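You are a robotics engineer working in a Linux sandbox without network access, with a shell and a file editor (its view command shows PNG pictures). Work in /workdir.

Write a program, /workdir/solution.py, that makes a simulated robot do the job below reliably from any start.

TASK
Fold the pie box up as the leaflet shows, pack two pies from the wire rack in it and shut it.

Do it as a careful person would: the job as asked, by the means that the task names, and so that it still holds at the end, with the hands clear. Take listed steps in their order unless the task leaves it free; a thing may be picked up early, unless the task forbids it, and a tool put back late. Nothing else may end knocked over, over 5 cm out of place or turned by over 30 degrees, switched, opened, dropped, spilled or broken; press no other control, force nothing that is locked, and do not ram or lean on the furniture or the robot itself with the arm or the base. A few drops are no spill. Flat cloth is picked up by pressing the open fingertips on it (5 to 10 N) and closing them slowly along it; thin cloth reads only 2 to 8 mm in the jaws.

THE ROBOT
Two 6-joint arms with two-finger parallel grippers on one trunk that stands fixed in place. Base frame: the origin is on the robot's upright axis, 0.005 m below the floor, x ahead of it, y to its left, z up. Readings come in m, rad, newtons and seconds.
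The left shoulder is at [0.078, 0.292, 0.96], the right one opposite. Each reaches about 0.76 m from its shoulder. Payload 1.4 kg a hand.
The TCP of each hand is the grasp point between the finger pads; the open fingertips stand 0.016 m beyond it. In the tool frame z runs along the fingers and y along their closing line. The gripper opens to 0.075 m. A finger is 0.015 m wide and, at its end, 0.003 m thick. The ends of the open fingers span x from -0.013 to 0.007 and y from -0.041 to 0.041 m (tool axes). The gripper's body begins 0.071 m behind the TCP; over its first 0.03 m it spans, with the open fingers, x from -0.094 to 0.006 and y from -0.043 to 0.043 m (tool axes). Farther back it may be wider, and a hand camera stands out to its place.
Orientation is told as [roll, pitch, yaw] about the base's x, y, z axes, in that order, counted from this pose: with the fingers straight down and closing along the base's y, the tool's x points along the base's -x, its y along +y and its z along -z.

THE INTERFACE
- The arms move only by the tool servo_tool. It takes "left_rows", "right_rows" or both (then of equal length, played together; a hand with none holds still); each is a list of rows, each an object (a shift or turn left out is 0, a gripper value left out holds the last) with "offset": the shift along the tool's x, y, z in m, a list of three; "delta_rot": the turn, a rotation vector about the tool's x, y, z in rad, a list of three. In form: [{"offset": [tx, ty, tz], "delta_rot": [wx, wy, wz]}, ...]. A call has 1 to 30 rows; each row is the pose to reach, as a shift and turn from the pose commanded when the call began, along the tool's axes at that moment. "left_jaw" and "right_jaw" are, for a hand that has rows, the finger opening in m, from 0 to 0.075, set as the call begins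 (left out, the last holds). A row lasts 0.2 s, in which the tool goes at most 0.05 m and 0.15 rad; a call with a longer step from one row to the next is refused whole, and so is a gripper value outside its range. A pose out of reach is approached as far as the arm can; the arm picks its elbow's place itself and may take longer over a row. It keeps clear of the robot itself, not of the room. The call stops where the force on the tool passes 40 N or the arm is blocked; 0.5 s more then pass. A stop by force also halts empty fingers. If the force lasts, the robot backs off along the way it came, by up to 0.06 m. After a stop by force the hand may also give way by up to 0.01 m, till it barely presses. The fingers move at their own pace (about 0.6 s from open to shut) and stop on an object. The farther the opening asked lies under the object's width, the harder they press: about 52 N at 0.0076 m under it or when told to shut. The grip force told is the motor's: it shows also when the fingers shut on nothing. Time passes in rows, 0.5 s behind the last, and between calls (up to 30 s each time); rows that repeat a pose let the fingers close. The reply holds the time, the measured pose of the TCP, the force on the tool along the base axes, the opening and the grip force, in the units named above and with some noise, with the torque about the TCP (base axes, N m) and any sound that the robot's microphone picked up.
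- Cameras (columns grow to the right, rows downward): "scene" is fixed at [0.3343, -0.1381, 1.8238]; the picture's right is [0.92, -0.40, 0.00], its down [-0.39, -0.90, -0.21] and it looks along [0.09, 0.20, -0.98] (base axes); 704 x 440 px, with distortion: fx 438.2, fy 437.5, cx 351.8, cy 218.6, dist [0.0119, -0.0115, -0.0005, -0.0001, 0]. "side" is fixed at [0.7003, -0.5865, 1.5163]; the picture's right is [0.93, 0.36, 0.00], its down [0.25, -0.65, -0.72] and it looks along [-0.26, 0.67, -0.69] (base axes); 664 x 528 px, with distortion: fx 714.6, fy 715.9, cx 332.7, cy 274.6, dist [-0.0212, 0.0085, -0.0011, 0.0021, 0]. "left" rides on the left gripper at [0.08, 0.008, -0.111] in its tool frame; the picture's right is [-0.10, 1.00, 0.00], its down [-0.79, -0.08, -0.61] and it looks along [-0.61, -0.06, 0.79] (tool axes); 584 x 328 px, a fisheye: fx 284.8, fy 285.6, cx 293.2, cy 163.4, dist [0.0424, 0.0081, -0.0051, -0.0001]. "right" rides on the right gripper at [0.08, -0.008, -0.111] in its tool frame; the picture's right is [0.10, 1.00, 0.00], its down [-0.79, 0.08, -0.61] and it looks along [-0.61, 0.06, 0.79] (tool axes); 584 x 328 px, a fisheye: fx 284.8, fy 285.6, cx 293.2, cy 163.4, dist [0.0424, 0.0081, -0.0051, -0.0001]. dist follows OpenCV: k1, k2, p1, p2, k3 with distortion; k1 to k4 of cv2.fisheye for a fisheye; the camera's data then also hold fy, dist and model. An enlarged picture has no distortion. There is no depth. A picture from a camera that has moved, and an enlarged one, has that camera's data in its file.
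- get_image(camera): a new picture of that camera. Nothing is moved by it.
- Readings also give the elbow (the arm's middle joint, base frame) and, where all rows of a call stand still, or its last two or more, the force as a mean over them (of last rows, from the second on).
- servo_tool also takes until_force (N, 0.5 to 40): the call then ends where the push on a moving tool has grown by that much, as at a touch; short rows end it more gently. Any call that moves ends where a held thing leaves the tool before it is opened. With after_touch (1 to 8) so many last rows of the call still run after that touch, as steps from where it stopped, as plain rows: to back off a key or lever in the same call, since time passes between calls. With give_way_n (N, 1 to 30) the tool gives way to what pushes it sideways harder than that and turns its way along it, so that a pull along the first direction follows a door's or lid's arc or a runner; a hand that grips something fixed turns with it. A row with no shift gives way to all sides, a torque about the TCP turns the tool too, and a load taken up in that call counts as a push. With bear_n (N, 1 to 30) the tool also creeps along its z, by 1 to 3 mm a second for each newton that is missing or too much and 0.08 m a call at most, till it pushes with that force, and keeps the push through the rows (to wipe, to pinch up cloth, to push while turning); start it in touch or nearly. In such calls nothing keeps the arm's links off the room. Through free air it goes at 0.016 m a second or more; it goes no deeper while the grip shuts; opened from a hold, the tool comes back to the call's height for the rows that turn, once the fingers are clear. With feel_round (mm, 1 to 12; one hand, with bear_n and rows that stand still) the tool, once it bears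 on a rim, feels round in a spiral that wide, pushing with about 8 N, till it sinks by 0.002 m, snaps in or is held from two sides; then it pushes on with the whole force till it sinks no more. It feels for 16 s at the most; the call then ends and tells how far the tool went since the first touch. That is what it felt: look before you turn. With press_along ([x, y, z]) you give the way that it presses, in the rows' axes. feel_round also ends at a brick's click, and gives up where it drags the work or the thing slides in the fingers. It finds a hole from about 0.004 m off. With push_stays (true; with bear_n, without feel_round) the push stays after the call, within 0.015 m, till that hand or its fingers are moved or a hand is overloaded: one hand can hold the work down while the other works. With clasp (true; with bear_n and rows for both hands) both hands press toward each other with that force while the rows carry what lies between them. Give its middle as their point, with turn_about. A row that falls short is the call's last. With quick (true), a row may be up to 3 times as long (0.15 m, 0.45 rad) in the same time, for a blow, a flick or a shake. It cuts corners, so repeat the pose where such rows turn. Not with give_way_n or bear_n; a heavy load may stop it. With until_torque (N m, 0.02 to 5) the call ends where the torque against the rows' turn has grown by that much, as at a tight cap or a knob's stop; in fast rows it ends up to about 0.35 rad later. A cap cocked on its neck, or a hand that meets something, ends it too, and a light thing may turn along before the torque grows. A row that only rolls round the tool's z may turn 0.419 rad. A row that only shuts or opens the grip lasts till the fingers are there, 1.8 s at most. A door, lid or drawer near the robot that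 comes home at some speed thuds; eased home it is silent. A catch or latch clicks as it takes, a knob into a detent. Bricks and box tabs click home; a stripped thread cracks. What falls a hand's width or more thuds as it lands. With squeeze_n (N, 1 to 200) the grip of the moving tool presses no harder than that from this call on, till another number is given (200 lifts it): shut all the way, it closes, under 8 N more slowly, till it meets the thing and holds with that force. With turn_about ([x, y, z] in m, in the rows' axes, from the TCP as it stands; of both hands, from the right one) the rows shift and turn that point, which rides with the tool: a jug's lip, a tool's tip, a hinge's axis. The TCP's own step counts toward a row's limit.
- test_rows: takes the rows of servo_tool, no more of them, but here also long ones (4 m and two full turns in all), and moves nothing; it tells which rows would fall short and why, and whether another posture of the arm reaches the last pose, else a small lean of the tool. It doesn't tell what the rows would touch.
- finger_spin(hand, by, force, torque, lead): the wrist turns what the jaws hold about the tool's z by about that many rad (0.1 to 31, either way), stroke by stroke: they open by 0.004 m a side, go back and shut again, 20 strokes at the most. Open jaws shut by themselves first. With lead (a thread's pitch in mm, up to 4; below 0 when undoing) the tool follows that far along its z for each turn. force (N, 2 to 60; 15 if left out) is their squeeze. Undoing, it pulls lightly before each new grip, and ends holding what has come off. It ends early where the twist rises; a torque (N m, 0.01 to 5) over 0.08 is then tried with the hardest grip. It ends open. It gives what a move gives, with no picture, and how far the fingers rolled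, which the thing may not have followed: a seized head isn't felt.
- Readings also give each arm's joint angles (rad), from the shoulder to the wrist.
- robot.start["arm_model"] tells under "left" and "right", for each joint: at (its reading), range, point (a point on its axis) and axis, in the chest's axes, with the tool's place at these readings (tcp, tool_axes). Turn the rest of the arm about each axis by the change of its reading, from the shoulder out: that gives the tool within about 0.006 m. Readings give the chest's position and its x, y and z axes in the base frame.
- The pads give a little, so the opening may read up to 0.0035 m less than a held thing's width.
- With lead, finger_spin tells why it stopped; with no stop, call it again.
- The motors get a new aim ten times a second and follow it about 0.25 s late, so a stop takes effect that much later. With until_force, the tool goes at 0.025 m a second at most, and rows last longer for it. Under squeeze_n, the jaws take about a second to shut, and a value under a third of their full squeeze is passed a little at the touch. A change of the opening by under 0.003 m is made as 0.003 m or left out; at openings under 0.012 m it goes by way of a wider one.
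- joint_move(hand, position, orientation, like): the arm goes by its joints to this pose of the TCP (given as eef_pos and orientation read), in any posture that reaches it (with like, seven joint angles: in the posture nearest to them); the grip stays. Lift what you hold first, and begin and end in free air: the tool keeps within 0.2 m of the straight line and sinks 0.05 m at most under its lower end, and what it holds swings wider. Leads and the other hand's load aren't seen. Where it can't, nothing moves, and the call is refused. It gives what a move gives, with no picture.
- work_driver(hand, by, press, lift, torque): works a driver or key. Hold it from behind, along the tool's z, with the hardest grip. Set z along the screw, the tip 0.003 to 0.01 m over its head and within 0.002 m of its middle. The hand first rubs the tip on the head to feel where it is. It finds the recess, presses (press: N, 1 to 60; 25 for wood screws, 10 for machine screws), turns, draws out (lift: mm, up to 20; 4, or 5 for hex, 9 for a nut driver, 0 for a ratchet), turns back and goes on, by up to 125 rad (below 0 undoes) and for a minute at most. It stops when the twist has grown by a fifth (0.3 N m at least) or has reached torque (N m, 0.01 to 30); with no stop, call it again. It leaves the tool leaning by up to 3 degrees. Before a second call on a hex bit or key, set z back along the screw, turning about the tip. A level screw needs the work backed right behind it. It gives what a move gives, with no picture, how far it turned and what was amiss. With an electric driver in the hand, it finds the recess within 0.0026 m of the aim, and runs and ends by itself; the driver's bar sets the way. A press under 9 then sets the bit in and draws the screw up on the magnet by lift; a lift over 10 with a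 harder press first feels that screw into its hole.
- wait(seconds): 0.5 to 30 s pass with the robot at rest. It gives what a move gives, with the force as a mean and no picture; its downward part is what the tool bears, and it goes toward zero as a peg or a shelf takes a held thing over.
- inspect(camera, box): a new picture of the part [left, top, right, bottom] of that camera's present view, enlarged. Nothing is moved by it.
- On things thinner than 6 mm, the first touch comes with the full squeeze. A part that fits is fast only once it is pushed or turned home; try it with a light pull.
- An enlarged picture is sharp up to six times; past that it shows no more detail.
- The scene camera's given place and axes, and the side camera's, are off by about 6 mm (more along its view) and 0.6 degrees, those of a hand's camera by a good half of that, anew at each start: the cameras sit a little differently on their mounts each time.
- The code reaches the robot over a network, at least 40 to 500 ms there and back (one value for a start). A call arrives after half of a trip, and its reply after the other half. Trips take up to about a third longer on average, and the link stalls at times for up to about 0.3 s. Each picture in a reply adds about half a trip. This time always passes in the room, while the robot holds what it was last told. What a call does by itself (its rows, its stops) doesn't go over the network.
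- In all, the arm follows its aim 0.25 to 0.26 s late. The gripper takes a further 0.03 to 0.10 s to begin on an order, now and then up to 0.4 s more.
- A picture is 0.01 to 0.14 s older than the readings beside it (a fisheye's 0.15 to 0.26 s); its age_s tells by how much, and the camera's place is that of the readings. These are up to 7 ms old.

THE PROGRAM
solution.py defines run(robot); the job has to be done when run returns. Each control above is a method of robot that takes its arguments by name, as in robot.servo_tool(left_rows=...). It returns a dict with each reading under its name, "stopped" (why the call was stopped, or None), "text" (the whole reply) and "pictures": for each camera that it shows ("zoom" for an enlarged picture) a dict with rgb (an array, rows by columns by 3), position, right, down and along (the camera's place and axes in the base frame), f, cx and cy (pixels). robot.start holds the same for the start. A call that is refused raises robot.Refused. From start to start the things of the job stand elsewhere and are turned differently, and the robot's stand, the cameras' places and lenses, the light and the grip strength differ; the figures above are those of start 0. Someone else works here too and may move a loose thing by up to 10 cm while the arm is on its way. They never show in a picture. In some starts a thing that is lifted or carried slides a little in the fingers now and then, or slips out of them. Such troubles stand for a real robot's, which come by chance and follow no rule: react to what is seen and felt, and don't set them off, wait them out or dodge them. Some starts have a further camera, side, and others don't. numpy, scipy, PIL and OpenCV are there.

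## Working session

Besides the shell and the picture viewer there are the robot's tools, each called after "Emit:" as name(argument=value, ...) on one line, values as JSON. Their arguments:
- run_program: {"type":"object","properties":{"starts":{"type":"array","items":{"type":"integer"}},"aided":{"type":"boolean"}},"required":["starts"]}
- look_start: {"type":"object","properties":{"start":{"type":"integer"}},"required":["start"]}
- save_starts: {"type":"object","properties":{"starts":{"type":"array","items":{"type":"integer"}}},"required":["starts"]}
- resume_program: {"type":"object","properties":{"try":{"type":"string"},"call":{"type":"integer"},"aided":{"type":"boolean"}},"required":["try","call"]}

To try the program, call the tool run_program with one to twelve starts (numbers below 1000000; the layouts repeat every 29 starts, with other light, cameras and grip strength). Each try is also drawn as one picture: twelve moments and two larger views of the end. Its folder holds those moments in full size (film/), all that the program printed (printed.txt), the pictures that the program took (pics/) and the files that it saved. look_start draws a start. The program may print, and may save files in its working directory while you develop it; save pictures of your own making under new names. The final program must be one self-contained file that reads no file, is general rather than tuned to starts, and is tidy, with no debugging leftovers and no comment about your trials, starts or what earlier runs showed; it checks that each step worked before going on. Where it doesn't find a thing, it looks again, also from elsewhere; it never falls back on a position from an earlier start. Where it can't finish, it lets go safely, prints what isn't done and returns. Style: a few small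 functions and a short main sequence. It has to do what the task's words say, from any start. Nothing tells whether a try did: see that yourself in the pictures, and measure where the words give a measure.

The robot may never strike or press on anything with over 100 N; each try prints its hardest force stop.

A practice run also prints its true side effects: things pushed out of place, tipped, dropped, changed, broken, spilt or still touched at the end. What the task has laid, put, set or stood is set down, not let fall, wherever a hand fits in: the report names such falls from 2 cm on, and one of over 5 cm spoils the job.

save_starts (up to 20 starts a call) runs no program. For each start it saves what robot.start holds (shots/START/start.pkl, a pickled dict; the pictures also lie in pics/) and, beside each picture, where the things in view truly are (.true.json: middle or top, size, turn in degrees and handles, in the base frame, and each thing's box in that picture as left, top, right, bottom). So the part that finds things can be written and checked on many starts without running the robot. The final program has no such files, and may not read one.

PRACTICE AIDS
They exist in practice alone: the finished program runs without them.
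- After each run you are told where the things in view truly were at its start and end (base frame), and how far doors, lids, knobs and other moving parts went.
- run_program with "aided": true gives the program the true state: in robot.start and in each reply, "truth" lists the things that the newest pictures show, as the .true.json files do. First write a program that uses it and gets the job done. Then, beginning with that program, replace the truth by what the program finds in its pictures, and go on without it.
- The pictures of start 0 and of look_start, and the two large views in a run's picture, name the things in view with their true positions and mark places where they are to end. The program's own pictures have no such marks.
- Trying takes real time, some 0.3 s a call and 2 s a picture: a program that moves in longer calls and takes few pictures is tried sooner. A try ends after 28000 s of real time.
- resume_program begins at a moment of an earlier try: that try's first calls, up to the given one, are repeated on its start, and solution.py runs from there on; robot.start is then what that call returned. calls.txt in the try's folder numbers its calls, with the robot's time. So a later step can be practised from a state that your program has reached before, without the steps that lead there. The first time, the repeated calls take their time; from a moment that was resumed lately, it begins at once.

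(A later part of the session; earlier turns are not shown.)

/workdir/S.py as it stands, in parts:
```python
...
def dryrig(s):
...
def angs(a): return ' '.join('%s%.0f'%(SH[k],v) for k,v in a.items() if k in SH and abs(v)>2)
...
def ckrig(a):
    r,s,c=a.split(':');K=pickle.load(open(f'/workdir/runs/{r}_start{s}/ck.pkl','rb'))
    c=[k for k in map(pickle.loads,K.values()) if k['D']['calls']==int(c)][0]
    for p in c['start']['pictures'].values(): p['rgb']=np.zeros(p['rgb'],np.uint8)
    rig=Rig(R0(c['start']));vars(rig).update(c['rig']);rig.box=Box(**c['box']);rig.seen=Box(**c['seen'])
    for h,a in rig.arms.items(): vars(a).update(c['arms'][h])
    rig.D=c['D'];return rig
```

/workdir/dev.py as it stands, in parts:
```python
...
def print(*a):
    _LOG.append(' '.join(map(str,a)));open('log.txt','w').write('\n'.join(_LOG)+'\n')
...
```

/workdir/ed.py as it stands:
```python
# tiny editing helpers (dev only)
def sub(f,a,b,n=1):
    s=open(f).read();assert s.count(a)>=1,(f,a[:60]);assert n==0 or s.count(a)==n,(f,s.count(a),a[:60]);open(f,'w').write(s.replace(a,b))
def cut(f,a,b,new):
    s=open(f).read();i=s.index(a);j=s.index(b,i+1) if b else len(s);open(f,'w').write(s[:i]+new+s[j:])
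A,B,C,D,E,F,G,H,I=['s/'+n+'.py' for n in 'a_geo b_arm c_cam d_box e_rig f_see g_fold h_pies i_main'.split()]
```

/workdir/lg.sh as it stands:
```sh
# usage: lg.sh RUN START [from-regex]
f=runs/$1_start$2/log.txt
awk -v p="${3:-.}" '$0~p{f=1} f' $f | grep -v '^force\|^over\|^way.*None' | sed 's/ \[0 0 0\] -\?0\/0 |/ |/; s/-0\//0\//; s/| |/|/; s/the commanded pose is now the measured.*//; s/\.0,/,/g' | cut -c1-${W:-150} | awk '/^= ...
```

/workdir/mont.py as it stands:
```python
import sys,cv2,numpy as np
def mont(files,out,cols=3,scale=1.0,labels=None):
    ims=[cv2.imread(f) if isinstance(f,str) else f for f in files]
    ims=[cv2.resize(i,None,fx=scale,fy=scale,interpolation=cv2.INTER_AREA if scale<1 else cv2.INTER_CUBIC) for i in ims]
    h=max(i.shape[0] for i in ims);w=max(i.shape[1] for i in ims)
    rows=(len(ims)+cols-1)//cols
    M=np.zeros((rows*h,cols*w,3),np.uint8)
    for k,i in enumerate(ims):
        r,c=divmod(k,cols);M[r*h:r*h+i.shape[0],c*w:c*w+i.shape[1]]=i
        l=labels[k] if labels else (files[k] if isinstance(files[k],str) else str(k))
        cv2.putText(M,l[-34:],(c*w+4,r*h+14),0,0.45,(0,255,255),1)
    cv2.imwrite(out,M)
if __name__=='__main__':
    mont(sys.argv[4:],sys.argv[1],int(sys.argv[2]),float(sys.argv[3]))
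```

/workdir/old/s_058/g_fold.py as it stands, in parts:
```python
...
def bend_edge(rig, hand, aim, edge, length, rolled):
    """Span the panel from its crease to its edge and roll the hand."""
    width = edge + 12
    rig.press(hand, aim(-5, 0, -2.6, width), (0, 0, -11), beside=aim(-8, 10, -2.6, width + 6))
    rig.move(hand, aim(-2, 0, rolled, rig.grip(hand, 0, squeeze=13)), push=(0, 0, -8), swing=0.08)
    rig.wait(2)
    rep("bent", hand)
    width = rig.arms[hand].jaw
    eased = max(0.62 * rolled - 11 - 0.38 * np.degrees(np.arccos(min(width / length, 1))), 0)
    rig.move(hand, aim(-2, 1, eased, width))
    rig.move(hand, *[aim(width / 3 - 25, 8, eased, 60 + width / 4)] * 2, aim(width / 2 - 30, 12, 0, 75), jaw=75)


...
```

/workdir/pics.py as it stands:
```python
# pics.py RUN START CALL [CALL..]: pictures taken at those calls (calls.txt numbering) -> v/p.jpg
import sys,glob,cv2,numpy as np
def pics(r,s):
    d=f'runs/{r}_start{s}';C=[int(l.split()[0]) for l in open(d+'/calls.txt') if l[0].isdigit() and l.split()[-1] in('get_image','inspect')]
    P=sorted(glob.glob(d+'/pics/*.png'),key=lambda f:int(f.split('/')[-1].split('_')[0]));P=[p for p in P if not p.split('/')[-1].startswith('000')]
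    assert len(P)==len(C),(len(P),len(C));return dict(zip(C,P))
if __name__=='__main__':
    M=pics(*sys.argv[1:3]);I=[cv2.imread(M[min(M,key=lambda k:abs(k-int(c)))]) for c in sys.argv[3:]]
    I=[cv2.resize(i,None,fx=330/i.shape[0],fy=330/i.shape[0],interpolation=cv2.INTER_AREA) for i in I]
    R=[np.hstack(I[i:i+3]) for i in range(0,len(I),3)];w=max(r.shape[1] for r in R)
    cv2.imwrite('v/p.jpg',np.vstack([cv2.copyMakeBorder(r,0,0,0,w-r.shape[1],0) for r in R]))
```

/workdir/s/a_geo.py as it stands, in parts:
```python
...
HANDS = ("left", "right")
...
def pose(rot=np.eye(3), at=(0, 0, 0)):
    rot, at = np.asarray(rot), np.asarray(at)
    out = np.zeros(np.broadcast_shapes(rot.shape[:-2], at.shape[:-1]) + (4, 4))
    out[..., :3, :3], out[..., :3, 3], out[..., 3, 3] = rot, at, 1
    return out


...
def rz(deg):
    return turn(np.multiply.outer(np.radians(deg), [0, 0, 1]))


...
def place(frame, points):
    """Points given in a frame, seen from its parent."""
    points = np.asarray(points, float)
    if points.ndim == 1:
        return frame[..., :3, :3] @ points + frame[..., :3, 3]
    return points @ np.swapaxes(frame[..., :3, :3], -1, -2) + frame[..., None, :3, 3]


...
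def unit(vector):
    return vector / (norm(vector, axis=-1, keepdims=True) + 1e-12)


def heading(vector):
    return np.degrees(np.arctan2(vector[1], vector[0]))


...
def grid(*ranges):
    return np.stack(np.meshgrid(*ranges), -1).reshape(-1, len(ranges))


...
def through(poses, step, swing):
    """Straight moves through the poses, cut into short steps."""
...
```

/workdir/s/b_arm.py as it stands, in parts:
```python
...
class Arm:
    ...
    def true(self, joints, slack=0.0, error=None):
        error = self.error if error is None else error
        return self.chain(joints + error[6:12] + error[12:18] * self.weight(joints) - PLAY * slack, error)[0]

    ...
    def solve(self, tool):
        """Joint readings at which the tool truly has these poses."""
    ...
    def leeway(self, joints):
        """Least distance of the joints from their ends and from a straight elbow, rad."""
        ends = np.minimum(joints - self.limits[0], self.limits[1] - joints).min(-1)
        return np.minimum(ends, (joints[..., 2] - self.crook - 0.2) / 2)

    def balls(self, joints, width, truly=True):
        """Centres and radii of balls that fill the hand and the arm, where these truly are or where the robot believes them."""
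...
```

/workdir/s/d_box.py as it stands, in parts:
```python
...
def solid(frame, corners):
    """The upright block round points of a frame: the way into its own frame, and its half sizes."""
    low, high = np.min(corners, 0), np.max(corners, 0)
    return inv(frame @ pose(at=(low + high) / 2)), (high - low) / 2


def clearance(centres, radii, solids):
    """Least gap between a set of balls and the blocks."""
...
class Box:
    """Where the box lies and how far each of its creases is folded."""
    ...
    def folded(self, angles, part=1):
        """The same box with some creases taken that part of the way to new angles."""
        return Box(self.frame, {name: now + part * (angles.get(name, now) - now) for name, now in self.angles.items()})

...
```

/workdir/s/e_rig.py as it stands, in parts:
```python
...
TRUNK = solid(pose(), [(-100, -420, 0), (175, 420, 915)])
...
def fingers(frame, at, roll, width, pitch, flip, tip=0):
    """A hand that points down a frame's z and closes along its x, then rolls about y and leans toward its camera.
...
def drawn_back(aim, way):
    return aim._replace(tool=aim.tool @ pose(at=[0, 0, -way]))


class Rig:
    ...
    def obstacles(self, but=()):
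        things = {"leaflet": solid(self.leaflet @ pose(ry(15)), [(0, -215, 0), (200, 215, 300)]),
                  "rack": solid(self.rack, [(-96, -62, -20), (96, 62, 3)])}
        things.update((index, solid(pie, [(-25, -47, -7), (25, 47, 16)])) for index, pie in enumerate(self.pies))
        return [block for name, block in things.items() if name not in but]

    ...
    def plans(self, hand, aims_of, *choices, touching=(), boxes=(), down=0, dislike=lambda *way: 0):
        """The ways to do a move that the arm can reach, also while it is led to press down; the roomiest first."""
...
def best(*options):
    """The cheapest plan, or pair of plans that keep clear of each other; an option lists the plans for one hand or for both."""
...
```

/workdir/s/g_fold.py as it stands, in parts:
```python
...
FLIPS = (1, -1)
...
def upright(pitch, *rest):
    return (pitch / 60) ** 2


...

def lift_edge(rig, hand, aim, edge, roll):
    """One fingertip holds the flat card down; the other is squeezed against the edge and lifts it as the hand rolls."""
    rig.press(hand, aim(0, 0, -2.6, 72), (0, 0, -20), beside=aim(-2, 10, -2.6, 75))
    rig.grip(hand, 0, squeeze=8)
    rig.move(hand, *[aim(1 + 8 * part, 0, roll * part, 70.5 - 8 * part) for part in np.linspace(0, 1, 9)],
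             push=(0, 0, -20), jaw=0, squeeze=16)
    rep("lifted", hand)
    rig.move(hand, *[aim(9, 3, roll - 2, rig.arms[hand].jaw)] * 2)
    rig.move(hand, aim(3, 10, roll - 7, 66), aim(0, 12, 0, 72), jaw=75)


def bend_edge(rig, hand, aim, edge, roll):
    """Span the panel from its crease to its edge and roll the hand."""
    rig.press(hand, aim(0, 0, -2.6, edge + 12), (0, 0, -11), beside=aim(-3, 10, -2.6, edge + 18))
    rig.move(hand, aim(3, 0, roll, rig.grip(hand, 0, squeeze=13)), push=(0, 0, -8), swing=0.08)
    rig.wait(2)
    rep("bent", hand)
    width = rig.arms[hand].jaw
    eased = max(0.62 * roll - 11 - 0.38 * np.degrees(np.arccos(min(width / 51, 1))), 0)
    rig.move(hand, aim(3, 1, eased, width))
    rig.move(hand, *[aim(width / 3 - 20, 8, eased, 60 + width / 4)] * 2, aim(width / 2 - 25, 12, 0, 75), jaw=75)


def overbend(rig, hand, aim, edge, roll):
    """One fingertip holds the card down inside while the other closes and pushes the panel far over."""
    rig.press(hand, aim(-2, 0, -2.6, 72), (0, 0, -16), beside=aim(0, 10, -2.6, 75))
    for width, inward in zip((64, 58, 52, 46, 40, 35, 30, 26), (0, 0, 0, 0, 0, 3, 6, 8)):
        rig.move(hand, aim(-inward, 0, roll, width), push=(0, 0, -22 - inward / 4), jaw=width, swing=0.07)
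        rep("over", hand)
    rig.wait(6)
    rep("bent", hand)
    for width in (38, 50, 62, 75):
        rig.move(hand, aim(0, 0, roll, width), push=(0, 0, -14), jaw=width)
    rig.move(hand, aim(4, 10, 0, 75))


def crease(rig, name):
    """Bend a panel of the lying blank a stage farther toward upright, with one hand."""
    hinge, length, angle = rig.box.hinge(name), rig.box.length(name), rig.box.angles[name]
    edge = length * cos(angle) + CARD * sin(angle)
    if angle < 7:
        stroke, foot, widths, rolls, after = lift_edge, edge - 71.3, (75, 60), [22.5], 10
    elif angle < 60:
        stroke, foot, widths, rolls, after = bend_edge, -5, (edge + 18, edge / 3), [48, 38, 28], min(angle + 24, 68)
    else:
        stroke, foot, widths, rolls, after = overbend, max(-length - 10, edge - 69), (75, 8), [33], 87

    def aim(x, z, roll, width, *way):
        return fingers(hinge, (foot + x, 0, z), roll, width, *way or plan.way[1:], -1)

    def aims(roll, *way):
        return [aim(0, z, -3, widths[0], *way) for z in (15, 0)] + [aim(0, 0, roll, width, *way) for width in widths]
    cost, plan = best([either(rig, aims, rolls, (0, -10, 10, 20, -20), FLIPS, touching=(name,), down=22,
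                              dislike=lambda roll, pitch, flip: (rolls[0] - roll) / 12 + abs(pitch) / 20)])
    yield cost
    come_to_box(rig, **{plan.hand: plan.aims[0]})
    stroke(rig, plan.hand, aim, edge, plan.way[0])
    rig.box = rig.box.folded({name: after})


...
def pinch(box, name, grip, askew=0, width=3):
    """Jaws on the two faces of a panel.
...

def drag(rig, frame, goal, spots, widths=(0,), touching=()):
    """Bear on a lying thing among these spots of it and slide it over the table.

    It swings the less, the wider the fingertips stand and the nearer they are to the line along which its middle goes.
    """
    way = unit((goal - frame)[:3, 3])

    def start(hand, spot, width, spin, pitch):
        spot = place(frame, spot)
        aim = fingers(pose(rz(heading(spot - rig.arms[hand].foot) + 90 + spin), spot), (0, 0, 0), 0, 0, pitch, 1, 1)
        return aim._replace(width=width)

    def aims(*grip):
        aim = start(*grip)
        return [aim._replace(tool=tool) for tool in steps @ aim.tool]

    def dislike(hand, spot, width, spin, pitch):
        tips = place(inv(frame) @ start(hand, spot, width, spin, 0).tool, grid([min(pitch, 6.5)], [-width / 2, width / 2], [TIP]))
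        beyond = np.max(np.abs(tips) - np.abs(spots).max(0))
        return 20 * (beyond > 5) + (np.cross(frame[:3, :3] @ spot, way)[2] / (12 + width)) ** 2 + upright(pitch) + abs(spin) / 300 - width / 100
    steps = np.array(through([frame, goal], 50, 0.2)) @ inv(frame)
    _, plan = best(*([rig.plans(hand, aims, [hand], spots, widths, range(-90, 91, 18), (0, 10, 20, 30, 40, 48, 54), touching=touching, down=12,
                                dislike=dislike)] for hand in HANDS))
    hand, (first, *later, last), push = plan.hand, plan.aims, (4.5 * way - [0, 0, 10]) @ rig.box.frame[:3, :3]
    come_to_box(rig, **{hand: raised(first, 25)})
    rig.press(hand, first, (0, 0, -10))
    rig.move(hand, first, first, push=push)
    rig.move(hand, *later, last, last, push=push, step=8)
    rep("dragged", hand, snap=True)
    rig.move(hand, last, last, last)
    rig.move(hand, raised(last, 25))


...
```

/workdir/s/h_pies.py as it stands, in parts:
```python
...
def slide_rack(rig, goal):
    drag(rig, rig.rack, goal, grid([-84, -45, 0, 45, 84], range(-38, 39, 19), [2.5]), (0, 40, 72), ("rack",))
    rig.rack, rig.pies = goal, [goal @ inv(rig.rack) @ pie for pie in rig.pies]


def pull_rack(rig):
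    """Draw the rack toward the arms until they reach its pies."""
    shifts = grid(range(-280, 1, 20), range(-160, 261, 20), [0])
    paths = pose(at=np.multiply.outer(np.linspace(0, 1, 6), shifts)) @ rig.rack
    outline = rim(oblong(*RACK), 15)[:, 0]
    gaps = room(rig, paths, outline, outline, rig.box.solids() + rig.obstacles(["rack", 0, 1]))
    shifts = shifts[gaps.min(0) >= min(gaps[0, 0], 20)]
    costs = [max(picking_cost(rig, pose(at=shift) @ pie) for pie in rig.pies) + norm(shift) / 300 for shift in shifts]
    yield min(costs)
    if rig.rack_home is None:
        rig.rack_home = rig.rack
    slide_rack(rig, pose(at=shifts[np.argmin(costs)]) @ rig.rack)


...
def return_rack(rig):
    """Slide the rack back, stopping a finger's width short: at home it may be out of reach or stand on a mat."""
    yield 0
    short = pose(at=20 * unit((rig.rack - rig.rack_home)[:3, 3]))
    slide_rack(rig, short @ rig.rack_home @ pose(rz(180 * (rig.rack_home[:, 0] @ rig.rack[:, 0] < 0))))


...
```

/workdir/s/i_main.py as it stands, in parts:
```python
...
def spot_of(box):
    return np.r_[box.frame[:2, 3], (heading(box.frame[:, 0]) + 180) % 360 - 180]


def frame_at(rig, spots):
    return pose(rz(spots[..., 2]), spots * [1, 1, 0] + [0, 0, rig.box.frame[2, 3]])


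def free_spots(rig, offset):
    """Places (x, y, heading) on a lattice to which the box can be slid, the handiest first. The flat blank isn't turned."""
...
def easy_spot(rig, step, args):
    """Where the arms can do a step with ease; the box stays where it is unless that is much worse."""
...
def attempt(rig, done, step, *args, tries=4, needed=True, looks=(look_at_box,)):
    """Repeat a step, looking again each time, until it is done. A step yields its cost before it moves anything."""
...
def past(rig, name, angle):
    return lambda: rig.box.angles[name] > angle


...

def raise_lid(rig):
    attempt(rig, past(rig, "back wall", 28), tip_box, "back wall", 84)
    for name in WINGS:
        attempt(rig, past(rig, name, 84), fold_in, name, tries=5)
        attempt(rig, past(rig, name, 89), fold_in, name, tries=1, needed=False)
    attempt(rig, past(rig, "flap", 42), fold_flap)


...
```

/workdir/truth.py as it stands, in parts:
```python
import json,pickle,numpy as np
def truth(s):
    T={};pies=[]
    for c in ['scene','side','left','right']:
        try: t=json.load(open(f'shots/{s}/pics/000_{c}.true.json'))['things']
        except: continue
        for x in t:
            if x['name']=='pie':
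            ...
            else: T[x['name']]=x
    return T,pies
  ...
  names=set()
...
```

```bash
cd /workdir && cat > x.py <<'E'
from S import *
rig=ckrig('075:17:617');name='left wing';up=-1;a=rig.arms['left']
print(spot_of(rig.box),angs(rig.box.angles),rig.leaflet[:3,3],heading(rig.leaflet[:,0]),a.error[6:12]*57)
F=np.vstack([free_spots(rig,o) for o in (0,.5)]);print(len(F),F.min(0),F.max(0))
R=[]
for spot in F:
  box=Box(frame_at(rig,np.array(spot)),rig.box.angles)
  for side in(90,80,70,60):
    g=(34,8*up,side*up,up);askew=45
    ready=pinch(box,name,g,askew,34+.8*askew);A=[drawn_back(ready,45),pinch(box,name,(34,50*up,side*up,up),askew,70),ready]+[pinch(box.folded({name:x}),name,g) for x in(45,75,105)]
    J=a.solve(np.array([x.tool for x in A]));W=np.array([x.width for x in A])
    G=np.minimum(*[clearance(*a.balls(J,W,tr),[TRUNK]) for tr in (True,False)]);L=a.leeway(J)*150-5
    M=np.minimum(G,L)
    R.append([*spot,side,M[[0,2,3,4,5]].min(),M[1:].min(),M[2:].min(),*G[:4],*L[:4]])
R=np.array(R)
for k in(4,5,6): print(R[np.argsort(-R[:,k])[:5]].round())
E
python3 x.py; sed -n 1,60p s/d_box.py
```

```text
[402.11 116.56 -70.88] FW90 WT90 IW90 BW31 LID-3 LS90 LF90 LB91 RS90 RF90 RB91 [539.31 194.69 753.  ] 18.241989879849893 [-0.01 -0.01 -0.01  1.55 -1.66  1.94]
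645 [ 310.  -90. -121.] [472.5 330.  -19. ]
[[ 435.  -10.  -85.   70.   -4.    2.    9.   -4.    7.    9.   23.    9.    2.    9.   22.]
 [ 460.  -10.  -73.   90.   -7.   -6.    1.   -7.   -6.    3.   20.    8.    7.    1.   12.]
 [ 435.  -10.  -85.   60.  -14.   -0.   -0.  -14.    2.   -0.   17.    4.    6.    3.   19.]
 [ 448.   10.  -79.   70.  -14.   -5.   -4.  -14.   -5.   -4.   16.    3.    5.   -2.   13.]
 [ 335.  -90. -109.   60.  -15.  -24.   -1.   -7.   11.   -1.    6.  -15.  -24.   12.   23.]]
[[435. -10. -85.  70.  -4.   2.   9.  -4.   7.   9.  23.   9.   2.   9.  22.]
 [435. -10. -85.  60. -14.  -0.  -0. -14.   2.  -0.  17.   4.   6.   3.  19.]
 [448.  10. -79.  70. -14.  -5.  -4. -14.  -5.  -4.  16.   3.   5.  -2.  13.]
 [460. -10. -73.  90.  -7.  -6.   1.  -7.  -6.   3.  20.   8.   7.   1.  12.]
 [448.  10. -79.  60. -21.  -8.  -7. -21.  -8.  -7.  13.  -3.  -3.  -4.  13.]]
[[435. -10. -85.  70.  -4.   2.   9.  -4.   7.   9.  23.   9.   2.   9.  22.]
 [448.  10. -79.  80. -20. -22.   6.  -6.  -0.   6.  21. -20. -22.   9.  20.]
 [435. -10. -85.  80. -46. -46.   4.   8.  13.  17.  30. -46. -46.   4.  19.]
 [460.  30. -73.  90. -58. -53.   4.  -8.  -7.   4.  20. -58. -53.  11.  19.]
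 [460. -10. -73.  90.  -7.  -6.   1.  -7.  -6.   3.  20.   8.   7.   1.  12.]]
# ---------------------------------------------------------------- the box

# The blank in its own frame: x toward the front wall, z up from the middle of the card's thickness.
Panel = namedtuple("Panel", "parent hinge outward outline")
CARD = 1.6      # half of the card's thickness
SIDES = ("left side", "right side")
EARS = ("left front ear", "right front ear", "left back ear", "right back ear")
FRONT = ("front wall", "wall top", "inner wall")
LID = ("back wall", "lid", "flap", "left wing", "right wing")
WINGS = LID[3:]
SLOTS = grid([59.5, 63.5], np.r_[-62:-26:5, 27:63:5], [CARD])       # points on the rims of the slots for the tabs


def blank():
    def band(start, end, width, end_width=None):
        return [(start, -width), (end, -(end_width or width)), (end, end_width or width), (start, width)]
    side = [(-66, 81.5), (66, 81.5), (66, 132.3), (-66, 132.3)]
    ear = [(65.7, 84.5), (124.5, 84.5), (124.5, 120.5), (104.7, 130.3), (65.7, 130.3)]
    wing = [(-240.8, 77), (-225.3, 119.8), (-173.8, 119.8), (-145, 102), (-135.9, 94.5), (-129, 85), (-127.2, 77)]
    panels = {"base": Panel(None, (0, 0), 0, band(-69, 69, 81.5)),
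              "front wall": Panel("base", (69, 0), 0, band(69, 120, 82.7)),
              "wall top": Panel("front wall", (120, 0), 0, band(120, 126.5, 79)),
              "inner wall": Panel("wall top", (126.5, 0), 0, band(126.5, 173.8, 79, 76)),
              "back wall": Panel("base", (-69, 0), 180, band(-69, -120.2, 81.5)),
              "lid": Panel("back wall", (-120.2, 0), 180, band(-120.2, -248, 77)),
              "flap": Panel("lid", (-248, 0), 180, band(-248, -291, 72.3, 60.4))}
    for name, y in (("left", -1), ("right", 1)):
        panels[name + " side"] = Panel("base", (0, 81.5 * y), 90 * y, np.multiply(side, [1, y]))
        panels[name + " wing"] = Panel("lid", (-199, 77 * y), 90 * y, np.multiply(wing, [1, y]))
        for end, x in (("front", 1), ("back", -1)):
            panels[f"{name} {end} ear"] = Panel(name + " side", (65.7 * x, 107 * y), 90 - 90 * x, np.multiply(ear, [x, y]))
    return panels


def rim(outline, spacing=7):
    """Points along an outline, and its direction at each, counterclockwise."""
    corners = np.c_[outline, np.zeros(len(outline))][::int(np.sign(cv2.contourArea(np.float32(outline), True)))]
    return np.array([(a + (b - a) * part, unit(b - a)) for a, b in zip(corners, np.roll(corners, -1, 0))
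                     for part in np.linspace(0, 1, 2 * round(norm(b - a) / spacing) + 1)[1::2]])


def panel_edges(name):
    """Points on the rim of a panel's faces, each with the crease that has to be folded to make it an edge, if any."""
    for point, along in rim(PANELS[name].outline):
        out = np.cross(along, [0, 0, 1])
        joined = [one for one, panel in PANELS.items()
                  if cv2.pointPolygonTest(np.float32(panel.outline), (point + 1.5 * out)[:2], False) >= 0]
        if not joined:
            yield from (((point + [0, 0, face * CARD], along * face, [0, 0, face]), None) for face in (1, -1))
        else:
            yield (point + out - [0, 0, CARD], -along, [0, 0, -1]), name if joined[0] == PANELS[name].parent else joined[0]


PANELS = blank()
EDGES = {name: np.array([edge for edge, _ in panel_edges(name)]) for name in PANELS}
CREASES = np.array([crease for name in PANELS for _, crease in panel_edges(name)])


def solid(frame, corners):
    """The upright block round points of a frame: the way into its own frame, and its half sizes."""
```

```bash
cd /workdir && for s in 0 7 8 10 11 14 16 17 18; do echo -n "$s: "; grep -A12 "tip_box ('back" runs/075_start$s/log.txt | grep -o "BW[0-9]*" | tr '\n' ' '; grep -A3 "fold_in ('left wing" runs/075_start$s/log.txt | grep -E "^way|^plan" | cut -c1-60 | head -2 | tr '\n' ' '; echo; done
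cat > x.py <<'E'
from S import *
rig=ckrig('075:17:617');name='left wing';up=-1;a=rig.arms['left']
F=np.vstack([free_spots(rig,o) for o in (0,.5)]);Fr=frame_at(rig,F)
for bw in(31,42,55):
 for st in(0,13,25,38):
  o=[]
  box=Box(pose(),{**rig.box.angles,'back wall':bw,name:st})
  for back in(0,1):
    best_=np.full(len(F),-99.)
    for side in(100,90,80,70,60):
      g=(34,8*up,side*up,up);askew=45
      ready=pinch(box,name,g,askew,34+.8*askew);A=[[drawn_back(ready,45),pinch(box,name,(34,50*up,side*up,up),askew,70)][back],ready]+[pinch(box.folded({name:x}),name,g) for x in np.linspace(st+45,105,3)]
      J=a.solve(Fr[:,None]@np.array([x.tool for x in A]));W=np.array([x.width for x in A])
      G=np.minimum(*[clearance(*a.balls(J,W,tr),[TRUNK]) for tr in (True,False)]);L=a.leeway(J)*150-5;O=clearance(*a.balls(J,W),rig.obstacles())
      best_=np.maximum(best_,np.minimum(np.minimum(G,L),O).min(-1))
    o.append([int((best_>t).sum()) for t in(0,5,10,15)])
  print(bw,st,o)
E
python3 x.py
```

```text
0: BW31 BW29 way 1.9 [510 110 -73] plan 0.00 [l, 0.0, left side, -20, 0, -1] 
7: BW31 BW29 BW27 way 1.1 [485  70 -73] plan 0.00 [r, 0.0, left side, 0, 15, 1] 
8: BW29 BW28 way 1.2 [460 -10 -85] plan 0.01 [l, 0.01, left side, 0, -15, -1] 
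10: BW26 BW22 BW31 way 1.3 [510  70 -61] plan 0.01 [r, 0.01, left side, 0, 15, 1] 
11: BW30 BW28 way 1.5 [435 -10 -85] plan 0.01 [l, 0.01, left side, -20, 0, -1] 
14: BW32 BW31 BW27 way 1.6 [485  70 -73] plan 0.00 [r, 0.0, left side, 0, 15, 1] 
16: BW31 BW29 way 1.1 [485  70 -73] plan 0.00 [r, 0.0, left side, 0, 30, 1] 
17: BW30 BW28 way 2.6 [435 -10 -85] plan 0.00 [r, 0.0, left side, 0, 15, 1] 
18: BW22 BW34 BW31 way 1.5 [460 -10 -85] plan 0.00 [l, 0.0, right side, 20, 15, 1] 
31 0 [[0, 0, 0, 0], [1, 0, 0, 0]]
31 13 [[6, 4, 1, 0], [8, 4, 2, 1]]
31 25 [[25, 19, 18, 12], [23, 17, 13, 11]]
31 38 [[70, 61, 54, 40], [60, 53, 38, 35]]
42 0 [[5, 5, 1, 0], [5, 4, 2, 0]]
42 13 [[30, 15, 8, 6], [22, 11, 7, 6]]
42 25 [[62, 47, 40, 37], [55, 44, 38, 34]]
42 38 [[116, 103, 91, 85], [111, 100, 86, 75]]
55 0 [[32, 23, 19, 7], [30, 19, 16, 8]]
55 13 [[93, 78, 50, 40], [86, 66, 46, 37]]
55 25 [[175, 151, 129, 114], [159, 139, 121, 104]]
55 38 [[272, 245, 227, 183], [240, 229, 203, 168]]
```

```bash
cd /workdir && cat > e1.py <<'E'
from ed import *
sub(G,'def lift_edge(rig, hand, aim, edge, roll):','def lift_edge(rig, hand, aim, roll, *_):')
sub(G,'def bend_edge(rig, hand, aim, edge, roll):','def bend_edge(rig, hand, aim, roll, edge, length):')
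sub(G,'def overbend(rig, hand, aim, edge, roll):','def overbend(rig, hand, aim, roll, *_):')
sub(G,'min(width / 51, 1)','min(width / length, 1)')
sub(G,'stroke(rig, plan.hand, aim, edge, plan.way[0])','stroke(rig, plan.hand, aim, plan.way[0], edge, length)')
sub(I,'''def raise_lid(rig):
''','''def raise_lid(rig):
    """The near wing gets its first bend while the lid still lies: later the trunk leaves the hand no room for that."""
    attempt(rig, past(rig, "left wing", 24), crease, "left wing", tries=5, needed=False)
''')
E
python3 e1.py; cat > x.py <<'E'
import S
from S import *
from multiprocessing import Pool
def one(a):
    t=time.time();rig=ckrig(a);o=[a];S.rep=lambda t='',*a,**k:o.append(t) if t.startswith('way') or 'array' in t else 0
    l=[l for l in open('runs/%s_start%s/log.txt'%tuple(a.split(':')[:2])) if ' ck%s'%a.split(':')[2] in l][0]
    step=getattr(S,l.split()[1]);args=eval(l[l.index('('):l.index(')')+1]);o.append(l.strip())
    if step.__name__=='pull_rack':
        class X(Exception):pass
        def stop(*a,**k): raise X
        S.come_to_box=stop
        try: list(step(rig))
        except (X,S.Trouble) as e: o.append(repr(e))
    else: S.easy_spot(rig,step,args)
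    return o,round(time.time()-t)
for r in Pool(2).imap(one,sys.argv[1:]): print(r,flush=True)
E
cp x.py spot.py; python3 spot.py 075:16:854 075:9:154 075:19:410 075:0:723 075:0:766 075:19:600
```

```text
(['075:16:854', '== pull_rack () ck854', "Trouble('out of reach')"], 18)
(['075:9:154', "== crease ('left side',) ck154", 'way 1.5 [385.   150.   -98.78]'], 0)
(['075:19:410', "== fold_in ('left front ear',) ck410", 'way 0.8 [385 190 -73]'], 8)
(['075:0:723', "== fold_in ('left wing',) ck723", 'way -0.5 None'], 0)
(['075:0:766', "== fold_in ('left wing',) ck766", 'way 0.9 [385 150 -73]'], 3)
(['075:19:600', '== roll_front () ck600', 'way -0.0 None'], 0)
```

```bash
cd /workdir && W=170 bash lg.sh 075 16 'pull_rack' | cut -c1-900; cat > x.py <<'E'
from S import *
rig=ckrig('075:16:854');print(rig.rack[:3,3],heading(rig.rack[:,0]),[p[:3,3] for p in rig.pies],rig.leaflet[:3,3],heading(rig.leaflet[:,0]),spot_of(rig.box),rig.box.frame[2,3])
for h,a in rig.arms.items(): print(h,a.foot,norm((rig.rack[:3,3]-a.foot)[:2]),a.error[9:12]*57)
for s in range(29):
    T,P=truth(s);c=np.array(T['wire rack']['centre'][:2])*1000 if 'wire rack' in T else np.zeros(2)
    d=[norm(c-a.foot[:2]) for a in rig.arms.values()];k=np.argmin(d);print(s,c.round(),round(min(d)),round((T['wire rack']['yaw']-heading(c-list(rig.arms.values())[k].foot[:2]))%180),end=' | ') if min(d)>540 else 0
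E
python3 x.py; python3 pics.py 075 16 862 2>&1 | tail -1
```

```text
== pull_rack () ck854 plan 1.16 [l, 1.16, left, array[45. , 50. ,  2.5], 72, 0, 50] check 0.31 0.31 0; dragged c865 [1 -1 0] 0/0 |e[3 -12 -13] w75 P[-7 -2 -5]; look 0.52 err(-1 0 0) c873 [1 -1 0] 0/0 |; rack 0.75; pie 1.00; pie 1.00; 
== pull_rack () ck882 plan 1.08 [l, 1.08, left, array[45. , 50. ,  2.5], 72, 0, 50] check 0.31 0.31 1; dragged c893 [1 0 0] 0/0 |e[2 -12 -13] w75 P[-7 -2 -6]; look 0.51 err(-1 0 0) c901 [1 0 0] 0/0 |; rack 0.75; pie 1.00; pie 1.00; 
== pull_rack () ck910 plan 1.01 [l, 1.01, left, array[45. , 50. ,  2.5], 72, 0, 50] check 0.31 0.31 0; NOTE c920 ['stopped in row 4 (left hand): the force on the tool passed its limit at 40 N (the readings are from after the stop); ; TROUBLE stopped in row 4 (left hand): the force on the tool passed its limit at 40 N (the readings are from after the stop); ; look 0.52 err(-1 0 0) c931 [1 0 0] 0/0 |; rack 0.73; pie 1.00; pie 1.00; 
== pull_rack () ck940 plan 0.93 [l, 0.93, left, array[45. , 50. ,  2.5], 72, 0, 50] check 0.31 0.31 0; dragged c951 [1 0 0] 0/0 |e[4 -14 -13] w75 P[-7 -2 -6]; look 0.52 err(-1 0 0) c959 [1 0 0] 0/0 |; rack 0.75; pie 1.00; pie 1.00; 
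== pack_pie () ck968 TROUBLE out of reach c968 [1 0 0] 0/0 |e[0 1 2] w0 P[0 0 -1] |e[1 0 2] w0 P[0 0 -1]; look 0.52 err(-1 1 0) c977 [1 0 0] 0/0 |; rack 0.74; pie 1.00; pie 1.00; 
== pack_pie () ck986 TROUBLE out of reach c986 [1 -1 0] 0/0 |e[1 1 -1] w0 P[0 0 1] |e[0 1 0] w0 P[0 0 0]; look 0.51 err(-1 0 0) c995 [1 -1 0] 0/0 |; rack 0.74; pie 1.00; pie 1.00; 
== pack_pie () ck1004 TROUBLE out of reach c1004 [1 0 0] 0/0 |e[1 1 0] w0 P[0 0 0] |e[1 1 0] w0 P[0 0 0]; look 0.52 err(-1 0 0) c1013 [1 0 0] 0/0 |; rack 0.74; pie 1.00; pie 1.00; 
== pack_pie () ck1022 TROUBLE out of reach c1022 [1 0 0] 0/0 |e[0 0 0] w0 P[0 0 0] |e[0 0 2] w0 P[0 0 -2]; look 0.52 err(-1 1 0) c1031 [1 0 0] 0/0 |; rack 0.74; pie 1.00; pie 1.00; 
== pack_pie () ck1040 TROUBLE out of reach c1040 [1 -1 0] 0/0 |e[1 1 1] w0 P[0 0 -1] |e[1 0 2] w0 P[0 0 -2]; EXC RuntimeError('enough') [('run', 1779), ('main', 1785), ('pack_pies', 1651), ('attempt', 1603), ('rep', 1741)]; END [('186 263 26', 0), ('250 199 26', 0)] LS89 RS89 LF90 LB91 RB90 FW89 WT91 BW26 LID0 FL57 LW89 RW89 RF90 IW88; 
[736.72  36.76 743.67] 75.6542276127811 [array([726.16,  -5.09, 753.67]), array([748.46,  79.19, 753.67])] [598.78 395.5  740.25] 53.76882086869289 [428.51 112.41 -60.27] 733.6742113592595
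left [ 60.2 299.9 960.1] 725.8963462732221 [-3.02 -2.06 -4.02]
right [  60.2 -300.1  960.1] 755.7484228041901 [ 1.23 -2.87  0.12]
21 [ 631. -265.] 572 53 | 
```

View /workdir/runs/075_start16/snaps.jpg

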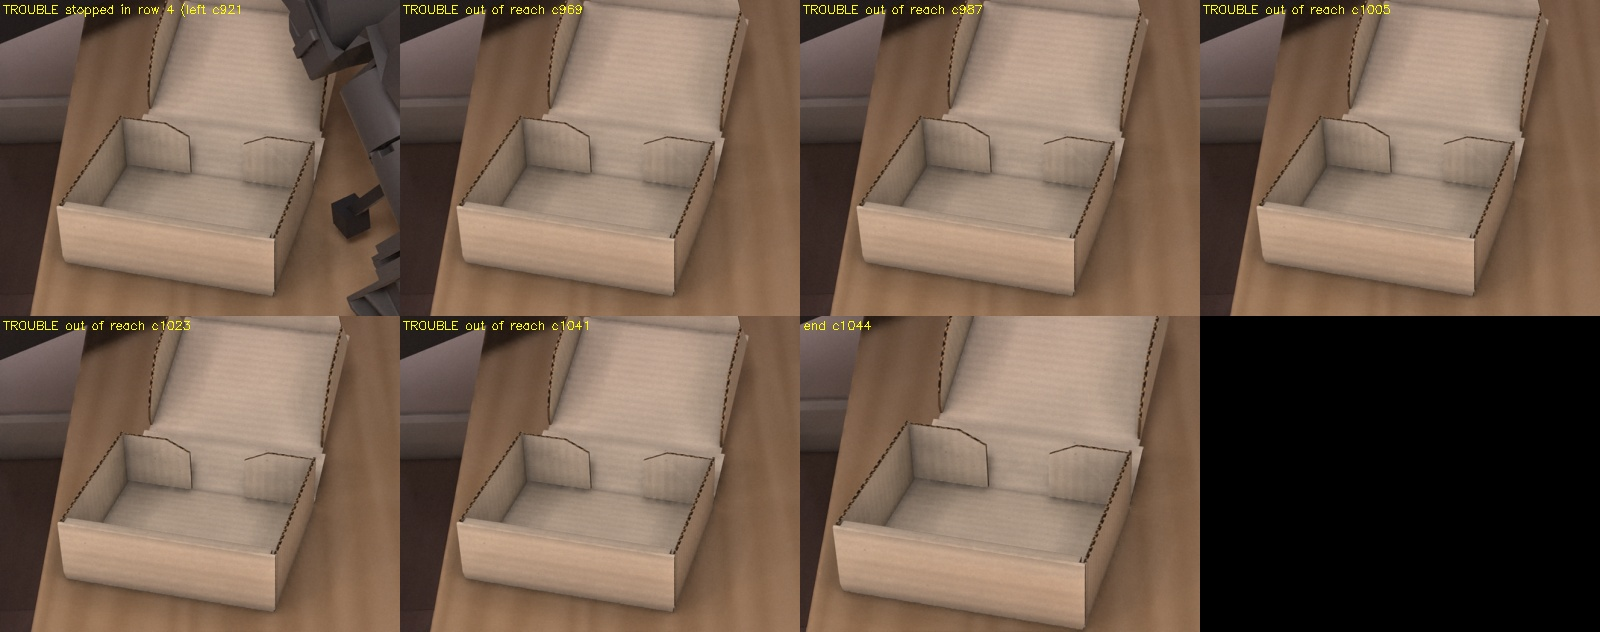

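```bash
cd /workdir && cat > x.py <<'E'
from S import *
rig=ckrig('075:16:854')
table=solid(rig.box.frame,[(-2000,-2000,-500),(2000,2000,0)])
for h,a in rig.arms.items():
  print(h,a.lengths,a.wrist,np.degrees(a.limits).round())
  for spin,roll,pitch in[(0,0,30),(0,0,40),(0,0,48),(0,0,54),(90,50,0),(90,-50,0),(90,-60,0),(90,-68,0),(-90,60,0),(-90,68,0),(45,-50,25),(-45,50,25),(90,60,0),(-90,-60,0)]:
    ds=np.arange(560,760,4.);u=unit((rig.rack[:3,3]-a.foot)*[1,1,0])
    T=np.array([fingers(pose(rz(heading(u)+90+spin),np.r_[a.foot[:2]+d*u[:2],746]),(0,0,0),roll,0,pitch,1,1).tool for d in ds])
    J=a.solve(T);L=a.leeway(J)*150-5;i=np.flatnonzero(L>0)
    if len(i): i=i[-1];print(' ',spin,roll,pitch,ds[i],np.degrees(J[i]).round(),clearance(*a.balls(J[i],0),[table]).round(),norm((a.true(J[i])-T[i])[:3,3]).round(1))
for s in range(29):
    T,P=truth(s);c=np.mean([p['centre'][:2] for p in P],0)*1000
    d=[norm(c-a.foot[:2]) for a in rig.arms.values()];k=np.argmin(d);print(s,c.round(),round(min(d)),round((heading(np.subtract(P[0]['centre'],P[1]['centre']))-heading(c-list(rig.arms.values())[k].foot[:2]))%180),end=' | ') if min(d)>540 else 0
print(truth(16)[0].get('wire rack'),truth(16)[1])
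im=cv2.imread('shots/16/pics/000_side.png');print(im.shape)
E
python3 x.py; ls runs/075_start16/pics | tail -12; cat pics.py
```

```text
left [ 19.96 264.01 252.29  74.01] [ -44.03   -0.04 -166.39] [[-148.  -88.    2.  -88.    2. -118.]
 [ 173.  118.  175.   88.  178.  118.]]
  0 0 30 604.0 [22. 79. 30. 44. 92.  4.] 42.0 0.0
  0 0 40 644.0 [22. 79. 34. 30. 92.  4.] 39.0 0.0
  0 0 48 676.0 [22. 82. 32. 21. 92.  4.] 19.0 0.0
  0 0 54 696.0 [22. 84. 33. 12. 92.  4.] 3.0 0.0
  90 -50 0 712.0 [17. 87. 31. 14. 88. 91.] 31.0 0.0
  90 -60 0 732.0 [17. 91. 32. -1. 88. 92.] 27.0 0.0
  90 -68 0 740.0 [ 17.  94.  34. -13.  88.  93.] 16.0 0.0
  -90 60 0 732.0 [ 26.  91.  32.  -1.  95. -83.] 27.0 0.0
  -90 68 0 740.0 [ 26.  94.  34. -13.  96. -84.] 16.0 0.0
  45 -50 25 692.0 [14. 86. 34. 10. 74. 62.] 31.0 0.0
  -45 50 25 692.0 [ 29.  86.  34.  10. 109. -53.] 31.0 0.0
right [ 19.94 264.02 252.23  74.02] [ -44.02    0.06 -166.29] [[-148.  -88.    2.  -88.    2. -118.]
 [ 173.  118.  175.   88.  178.  118.]]
  0 0 30 616.0 [28. 76. 34. 38. 92.  0.] 45.0 0.1
  0 0 40 660.0 [28. 80. 31. 27. 92.  1.] 42.0 0.1
  0 0 48 692.0 [28. 83. 29. 18. 93.  1.] 22.0 0.1
  0 0 54 712.0 [28. 85. 30. 10. 93.  1.] 6.0 0.1
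  90 -50 0 724.0 [ 32.  86.  34.   9.  96. -86.] 34.0 0.1
  90 -60 0 744.0 [ 32.  90.  34.  -5.  97. -87.] 30.0 0.0
  90 -68 0 756.0 [ 32.  95.  30. -15.  97. -88.] 19.0 0.0
  -90 60 0 748.0 [24. 92. 30. -3. 89. 89.] 30.0 0.0
  -90 68 0 756.0 [ 24.  95.  31. -15.  89.  89.] 19.0 0.0
  45 -50 25 708.0 [ 36.  87.  30.   9. 110. -57.] 34.0 0.1
  -45 50 25 708.0 [20. 87. 32.  7. 75. 58.] 34.0 0.0
0 [562. -88.] 544 82 | 2 [729. 115.] 694 128 | 5 [ 658. -120.] 624 170 | 6 [ 631. -236.] 574 12 | 7 [ 639. -162.] 595 30 | 13 [ 663. -121.] 629 32 | 16 [733.  36.] 723 97 | 18 [ 596. -222.] 542 175 | 21 [ 631. -265.] 572 144 | 24 [656.  -5.] 665 158 | 25 [670.   0.] 679 68 | 26 [568. -66.] 559 176 | 27 [700. 228.] 643 70 | None [{'name': 'pie', 'centre': [0.744, 0.079, 0.757], 'size': [0.05, 0.094, 0.027], 'yaw': 80.0, 'tilt': 0, 'foot_top_z': [0.743, 0.77], 'box': [430, 158, 487, 205]}, {'name': 'pie', 'centre': [0.722, -0.006, 0.757], 'size': [0.05, 0.094, 0.027], 'yaw': 73.0, 'tilt': 0, 'foot_top_z': [0.743, 0.77], 'box': [451, 204, 511, 248]}]
(528, 664, 3)
982_zoom.json
982_zoom.png
983_left.json
983_left.png
989_zoom.json
989_zoom.png
997_zoom.json
997_zoom.png
998_left.json
998_left.png
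999_right.json
999_right.png
# pics.py RUN START CALL [CALL..]: pictures taken at those calls (calls.txt numbering) -> v/p.jpg
import sys,glob,cv2,numpy as np
def pics(r,s):
    d=f'runs/{r}_start{s}';C=[int(l.split()[0]) for l in open(d+'/calls.txt') if l[0].isdigit() and l.split()[-1] in('get_image','inspect')]
    P=sorted(glob.glob(d+'/pics/*.png'),key=lambda f:int(f.split('/')[-1].split('_')[0]));P=[p for p in P if not p.split('/')[-1].startswith('000')]
    assert len(P)==len(C),(len(P),len(C));return dict(zip(C,P))
if __name__=='__main__':
    M=pics(*sys.argv[1:3]);I=[cv2.imread(M[min(M,key=lambda k:abs(k-int(c)))]) for c in sys.argv[3:]]
    I=[cv2.resize(i,None,fx=330/i.shape[0],fy=330/i.shape[0],interpolation=cv2.INTER_AREA) for i in I]
    R=[np.hstack(I[i:i+3]) for i in range(0,len(I),3)];w=max(r.shape[1] for r in R)
    cv2.imwrite('v/p.jpg',np.vstack([cv2.copyMakeBorder(r,0,0,0,w-r.shape[1],0) for r in R]))
```

```bash
cd /workdir && cat > e1.py <<'E'
from ed import *
cut(G,'def drag(rig','    hand, (first','''def drag(rig, frame, goal, spots, widths=(0,), touching=()):
    """Bear on a lying thing among these spots of it and slide it over the table.

    It swings the less, the wider the fingertips stand and the nearer they are to the line along which its middle goes.
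    A shut hand that lies on its side reaches farthest.
    """
    way, steps = unit((goal - frame)[:3, 3]), through([frame, goal], 50, 0.2) @ inv(frame)
    holds = [*product(widths, range(-90, 91, 18), [0], (0, 10, 20, 30, 40, 46)),
             *((0, 90 * side, -roll * side, 0) for side in FLIPS for roll in (44, 52, 60))]

    def start(hand, spot, hold):
        spot, (width, spin, roll, pitch) = place(frame, spot), hold
        facing = pose(rz(heading(spot - rig.arms[hand].foot) + 90 + spin), spot)
        return fingers(facing, (0, 0, 0), roll, 0, pitch, 1, 1)._replace(width=width)

    def aims(*grip):
        aim = start(*grip)
        return [aim._replace(tool=tool) for tool in steps @ aim.tool]

    def dislike(hand, spot, hold):
        aim, (width, spin, roll, pitch) = start(hand, spot, hold), hold
        tips = place(inv(frame) @ aim.tool, aim.point + grid([0], [-width / 2, width / 2], [0]))
        beyond, lever = np.max(np.abs(tips) - np.abs(spots).max(0)), np.cross(frame[:3, :3] @ spot, way)[2]
        return 20 * (beyond > 5) + (lever / (12 + width)) ** 2 + upright(pitch + roll) + abs(spin) / 300 - width / 100
    _, plan = best(*([rig.plans(hand, aims, [hand], spots, holds, touching=touching, down=12, dislike=dislike)] for hand in HANDS))
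''')
sub(H,'grid([-84, -45, 0, 45, 84], range(-38, 39, 19), [2.5])','grid([-84, -45, -12, 0, 12, 45, 84], range(-40, 41, 20), [2.5])')
E
python3 e1.py; python3 spot.py 075:16:854; cat > x.py <<'E'
import S
from S import *
from multiprocessing import Pool
def one(s):
    t=time.time();rig=dryrig(s);o=[s];S.rep=lambda t='',*a,**k:o.append(re.sub(r"array|[ '()]|left|right|\.0?(?=,)|plan",'',t)) if 'array' in t else 0
    rig.box=Box(frame_at(rig,np.array([385,200,-80.])),ckrig('075:16:854').box.angles)
    S.come_to_box=lambda *a,**k:0;rig.move=rig.press=lambda *a,**k:0
    try: list(pull_rack(rig));o.append((rig.rack-rig.rack_home)[:2,3]);rig.pies=[];list(return_rack(rig))
    except (S.Trouble) as e: o.append(repr(e))
    return o,round(time.time()-t)
for r in Pool(2).imap(one,[2,5,6,13,16,21,24,25,27]): print(r,flush=True)
E
python3 x.py
```

```text
(['075:16:854', '== pull_rack () ck854', "plan 1.82 [('l', 1.82, ('left', array([45. , 40. ,  2.5]), (0, 90, -44, 0)))]", 'X()'], 24)
([2, '1.86[l,1.86,,[-84.,-40.,2.5],0,0,0,30]', array([-160.,  120.]), '0.79[l,0.79,,[-84.,-40.,2.5],0,0,0,30]'], 34)
([5, '0.25[r,0.25,,[45.,0.,2.5],72,0,0,30]', array([-180.,  160.]), '-0.30[r,-0.3,,[45.,-20.,2.5],72,18,0,30]'], 33)
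([6, '-0.12[r,-0.12,,[-84.,0.,2.5],72,18,0,20]', array([-100.,    0.]), '-0.58[r,-0.58,,[-12.,0.,2.5],72,0,0,20]'], 34)
([13, '0.05[r,0.05,,[45.,-20.,2.5],72,-36,0,30]', array([-140.,  -40.]), '-0.39[r,-0.39,,[45.,-20.,2.5],72,-18,0,30]'], 29)
([16, '2.13[l,2.13,,[0.,-40.,2.5],0,-90,44,0]', array([-180.,   60.]), '1.23[l,1.23,,[0.,-20.,2.5],0,-90,44,0]'], 38)
([21, '-0.16[r,-0.16,,[45.,20.,2.5],72,18,0,20]', array([-120.,    0.]), '-0.58[r,-0.58,,[45.,20.,2.5],72,18,0,10]'], 47)
([24, '-0.01[r,-0.01,,[-84.,0.,2.5],72,-18,0,30]', array([-140.,   60.]), '-0.20[r,-0.2,,[-45.,0.,2.5],72,0,0,40]'], 29)
([25, '0.62[r,0.62,,[-45.,0.,2.5],72,0,0,40]', array([-140.,   80.]), '0.01[r,0.01,,[-12.,0.,2.5],72,0,0,46]'], 29)
([27, '0.02[l,0.02,,[45.,-40.,2.5],72,-18,0,30]', array([-80.,   0.]), '-0.31[l,-0.31,,[12.,-20.,2.5],72,0,0,30]'], 28)
```

```bash
cd /workdir && cat > e1.py <<'E'
from ed import *
sub(G,'''        beyond, lever = np.max(np.abs(tips) - np.abs(spots).max(0)), np.cross(frame[:3, :3] @ spot, way)[2]
''','''        beyond, reach = np.max(np.abs(tips) - np.abs(spots).max(0)), frame[:3, :3] @ spot
        lever = abs(np.cross(reach, way)[2]) + max(-reach @ way, 0) / 4
''')
sub(G,'''    It swings the less, the wider the fingertips stand and the nearer they are to the line along which its middle goes.
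''','''    It swings the less, the wider the fingertips stand and the better they go ahead of its middle.
''')
E
python3 e1.py; sed -i 's/\[2,5,6,13,16,21,24,25,27\]/[2,16]/' x.py; python3 x.py; timeout 530 python3 dry.py "[17,20,22,23]"
```

```text
([2, '1.86[l,1.86,,[-84.,-40.,2.5],0,0,0,30]', array([-160.,  120.]), '0.93[l,0.93,,[0.,0.,2.5],0,90,-44,0]'], 52)
([16, '2.13[l,2.13,,[0.,-40.,2.5],0,-90,44,0]', array([-180.,   60.]), '1.37[l,1.37,,[45.,-40.,2.5],72,18,0,46]'], 54)
17 t72 br7: creaLW1.4,[385,110,-85] tip_BW1.5,[360,150,-73] foldLW1.5,[385,150,-85] foldRW1.5,[360,110,-73] foldRW-0.2,[360,110,-73] foldRW1.0,[385,110,-61] fold1.5,[385,150,-85] pack0.2,[385,150,-85] pack-0.6,[385,150,-85] shut-0.9,[385,150,-85]
20 t102 br8: foldRFE1.9,[360,190,-85] foldRFE0.4,[360,190,-85] foldLBE-0.8,[360,190,-85] foldRBE-0.5,[360,190,-85] tip_FW-0.9,[360,190,-85] pres-1.5,[360,190,-85] creaLW1.4,[385,150,-85] creaLW0.6,[385,150,-85] tip_BW-0.9,[385,150,-85] foldLW0.4,[385,150,-85] foldLW-1.0,[385,150,-85] foldRW1.5,[385,110,-73] foldRW-0.0,[385,110,-73] foldRW0.7,[435,150,-49] fold1.5,[385,150,-73] pack-0.7,[385,150,-73] pack-1.1,[385,150,-73] shut-0.8,[385,150,-73]
22 t91 br3: foldRFE1.9,[410,150,-85] foldRFE0.0,[410,150,-85] foldLBE-1.0,[410,150,-85] foldRBE-0.7,[410,150,-85] tip_FW0.3,[385,190,-85] pres-1.5,[385,190,-85] creaLW-0.1,[385,190,-85] creaLW1.0,[385,190,-85] tip_BW1.7,[360,190,-85] foldLW1.2,[385,110,-85] foldRW1.5,[385,110,-73] foldRW-0.4,[385,110,-73] foldRW0.8,[385,110,-61] fold1.6,[385,150,-85] pack-0.7,[385,150,-85] pack-1.0,[385,150,-85] shut-0.9,[385,150,-85]
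23 t85 br-12: foldRFE2.0,[410,150,-97] foldRFE0.2,[410,150,-97] foldLBE-1.0,[410,150,-97] foldRBE-0.6,[410,150,-97] tip_FW0.0,[435,190,-85] tip_BW0.9,[410,150,-97] foldLW0.8,[410,110,-85] foldRW1.1,[410,70,-73] foldRW0.3,[410,70,-61] fold1.5,[410,110,-85] pack-0.3,[410,110,-85] pack-1.1,[410,110,-85] shut-1.0,[410,110,-85]
```

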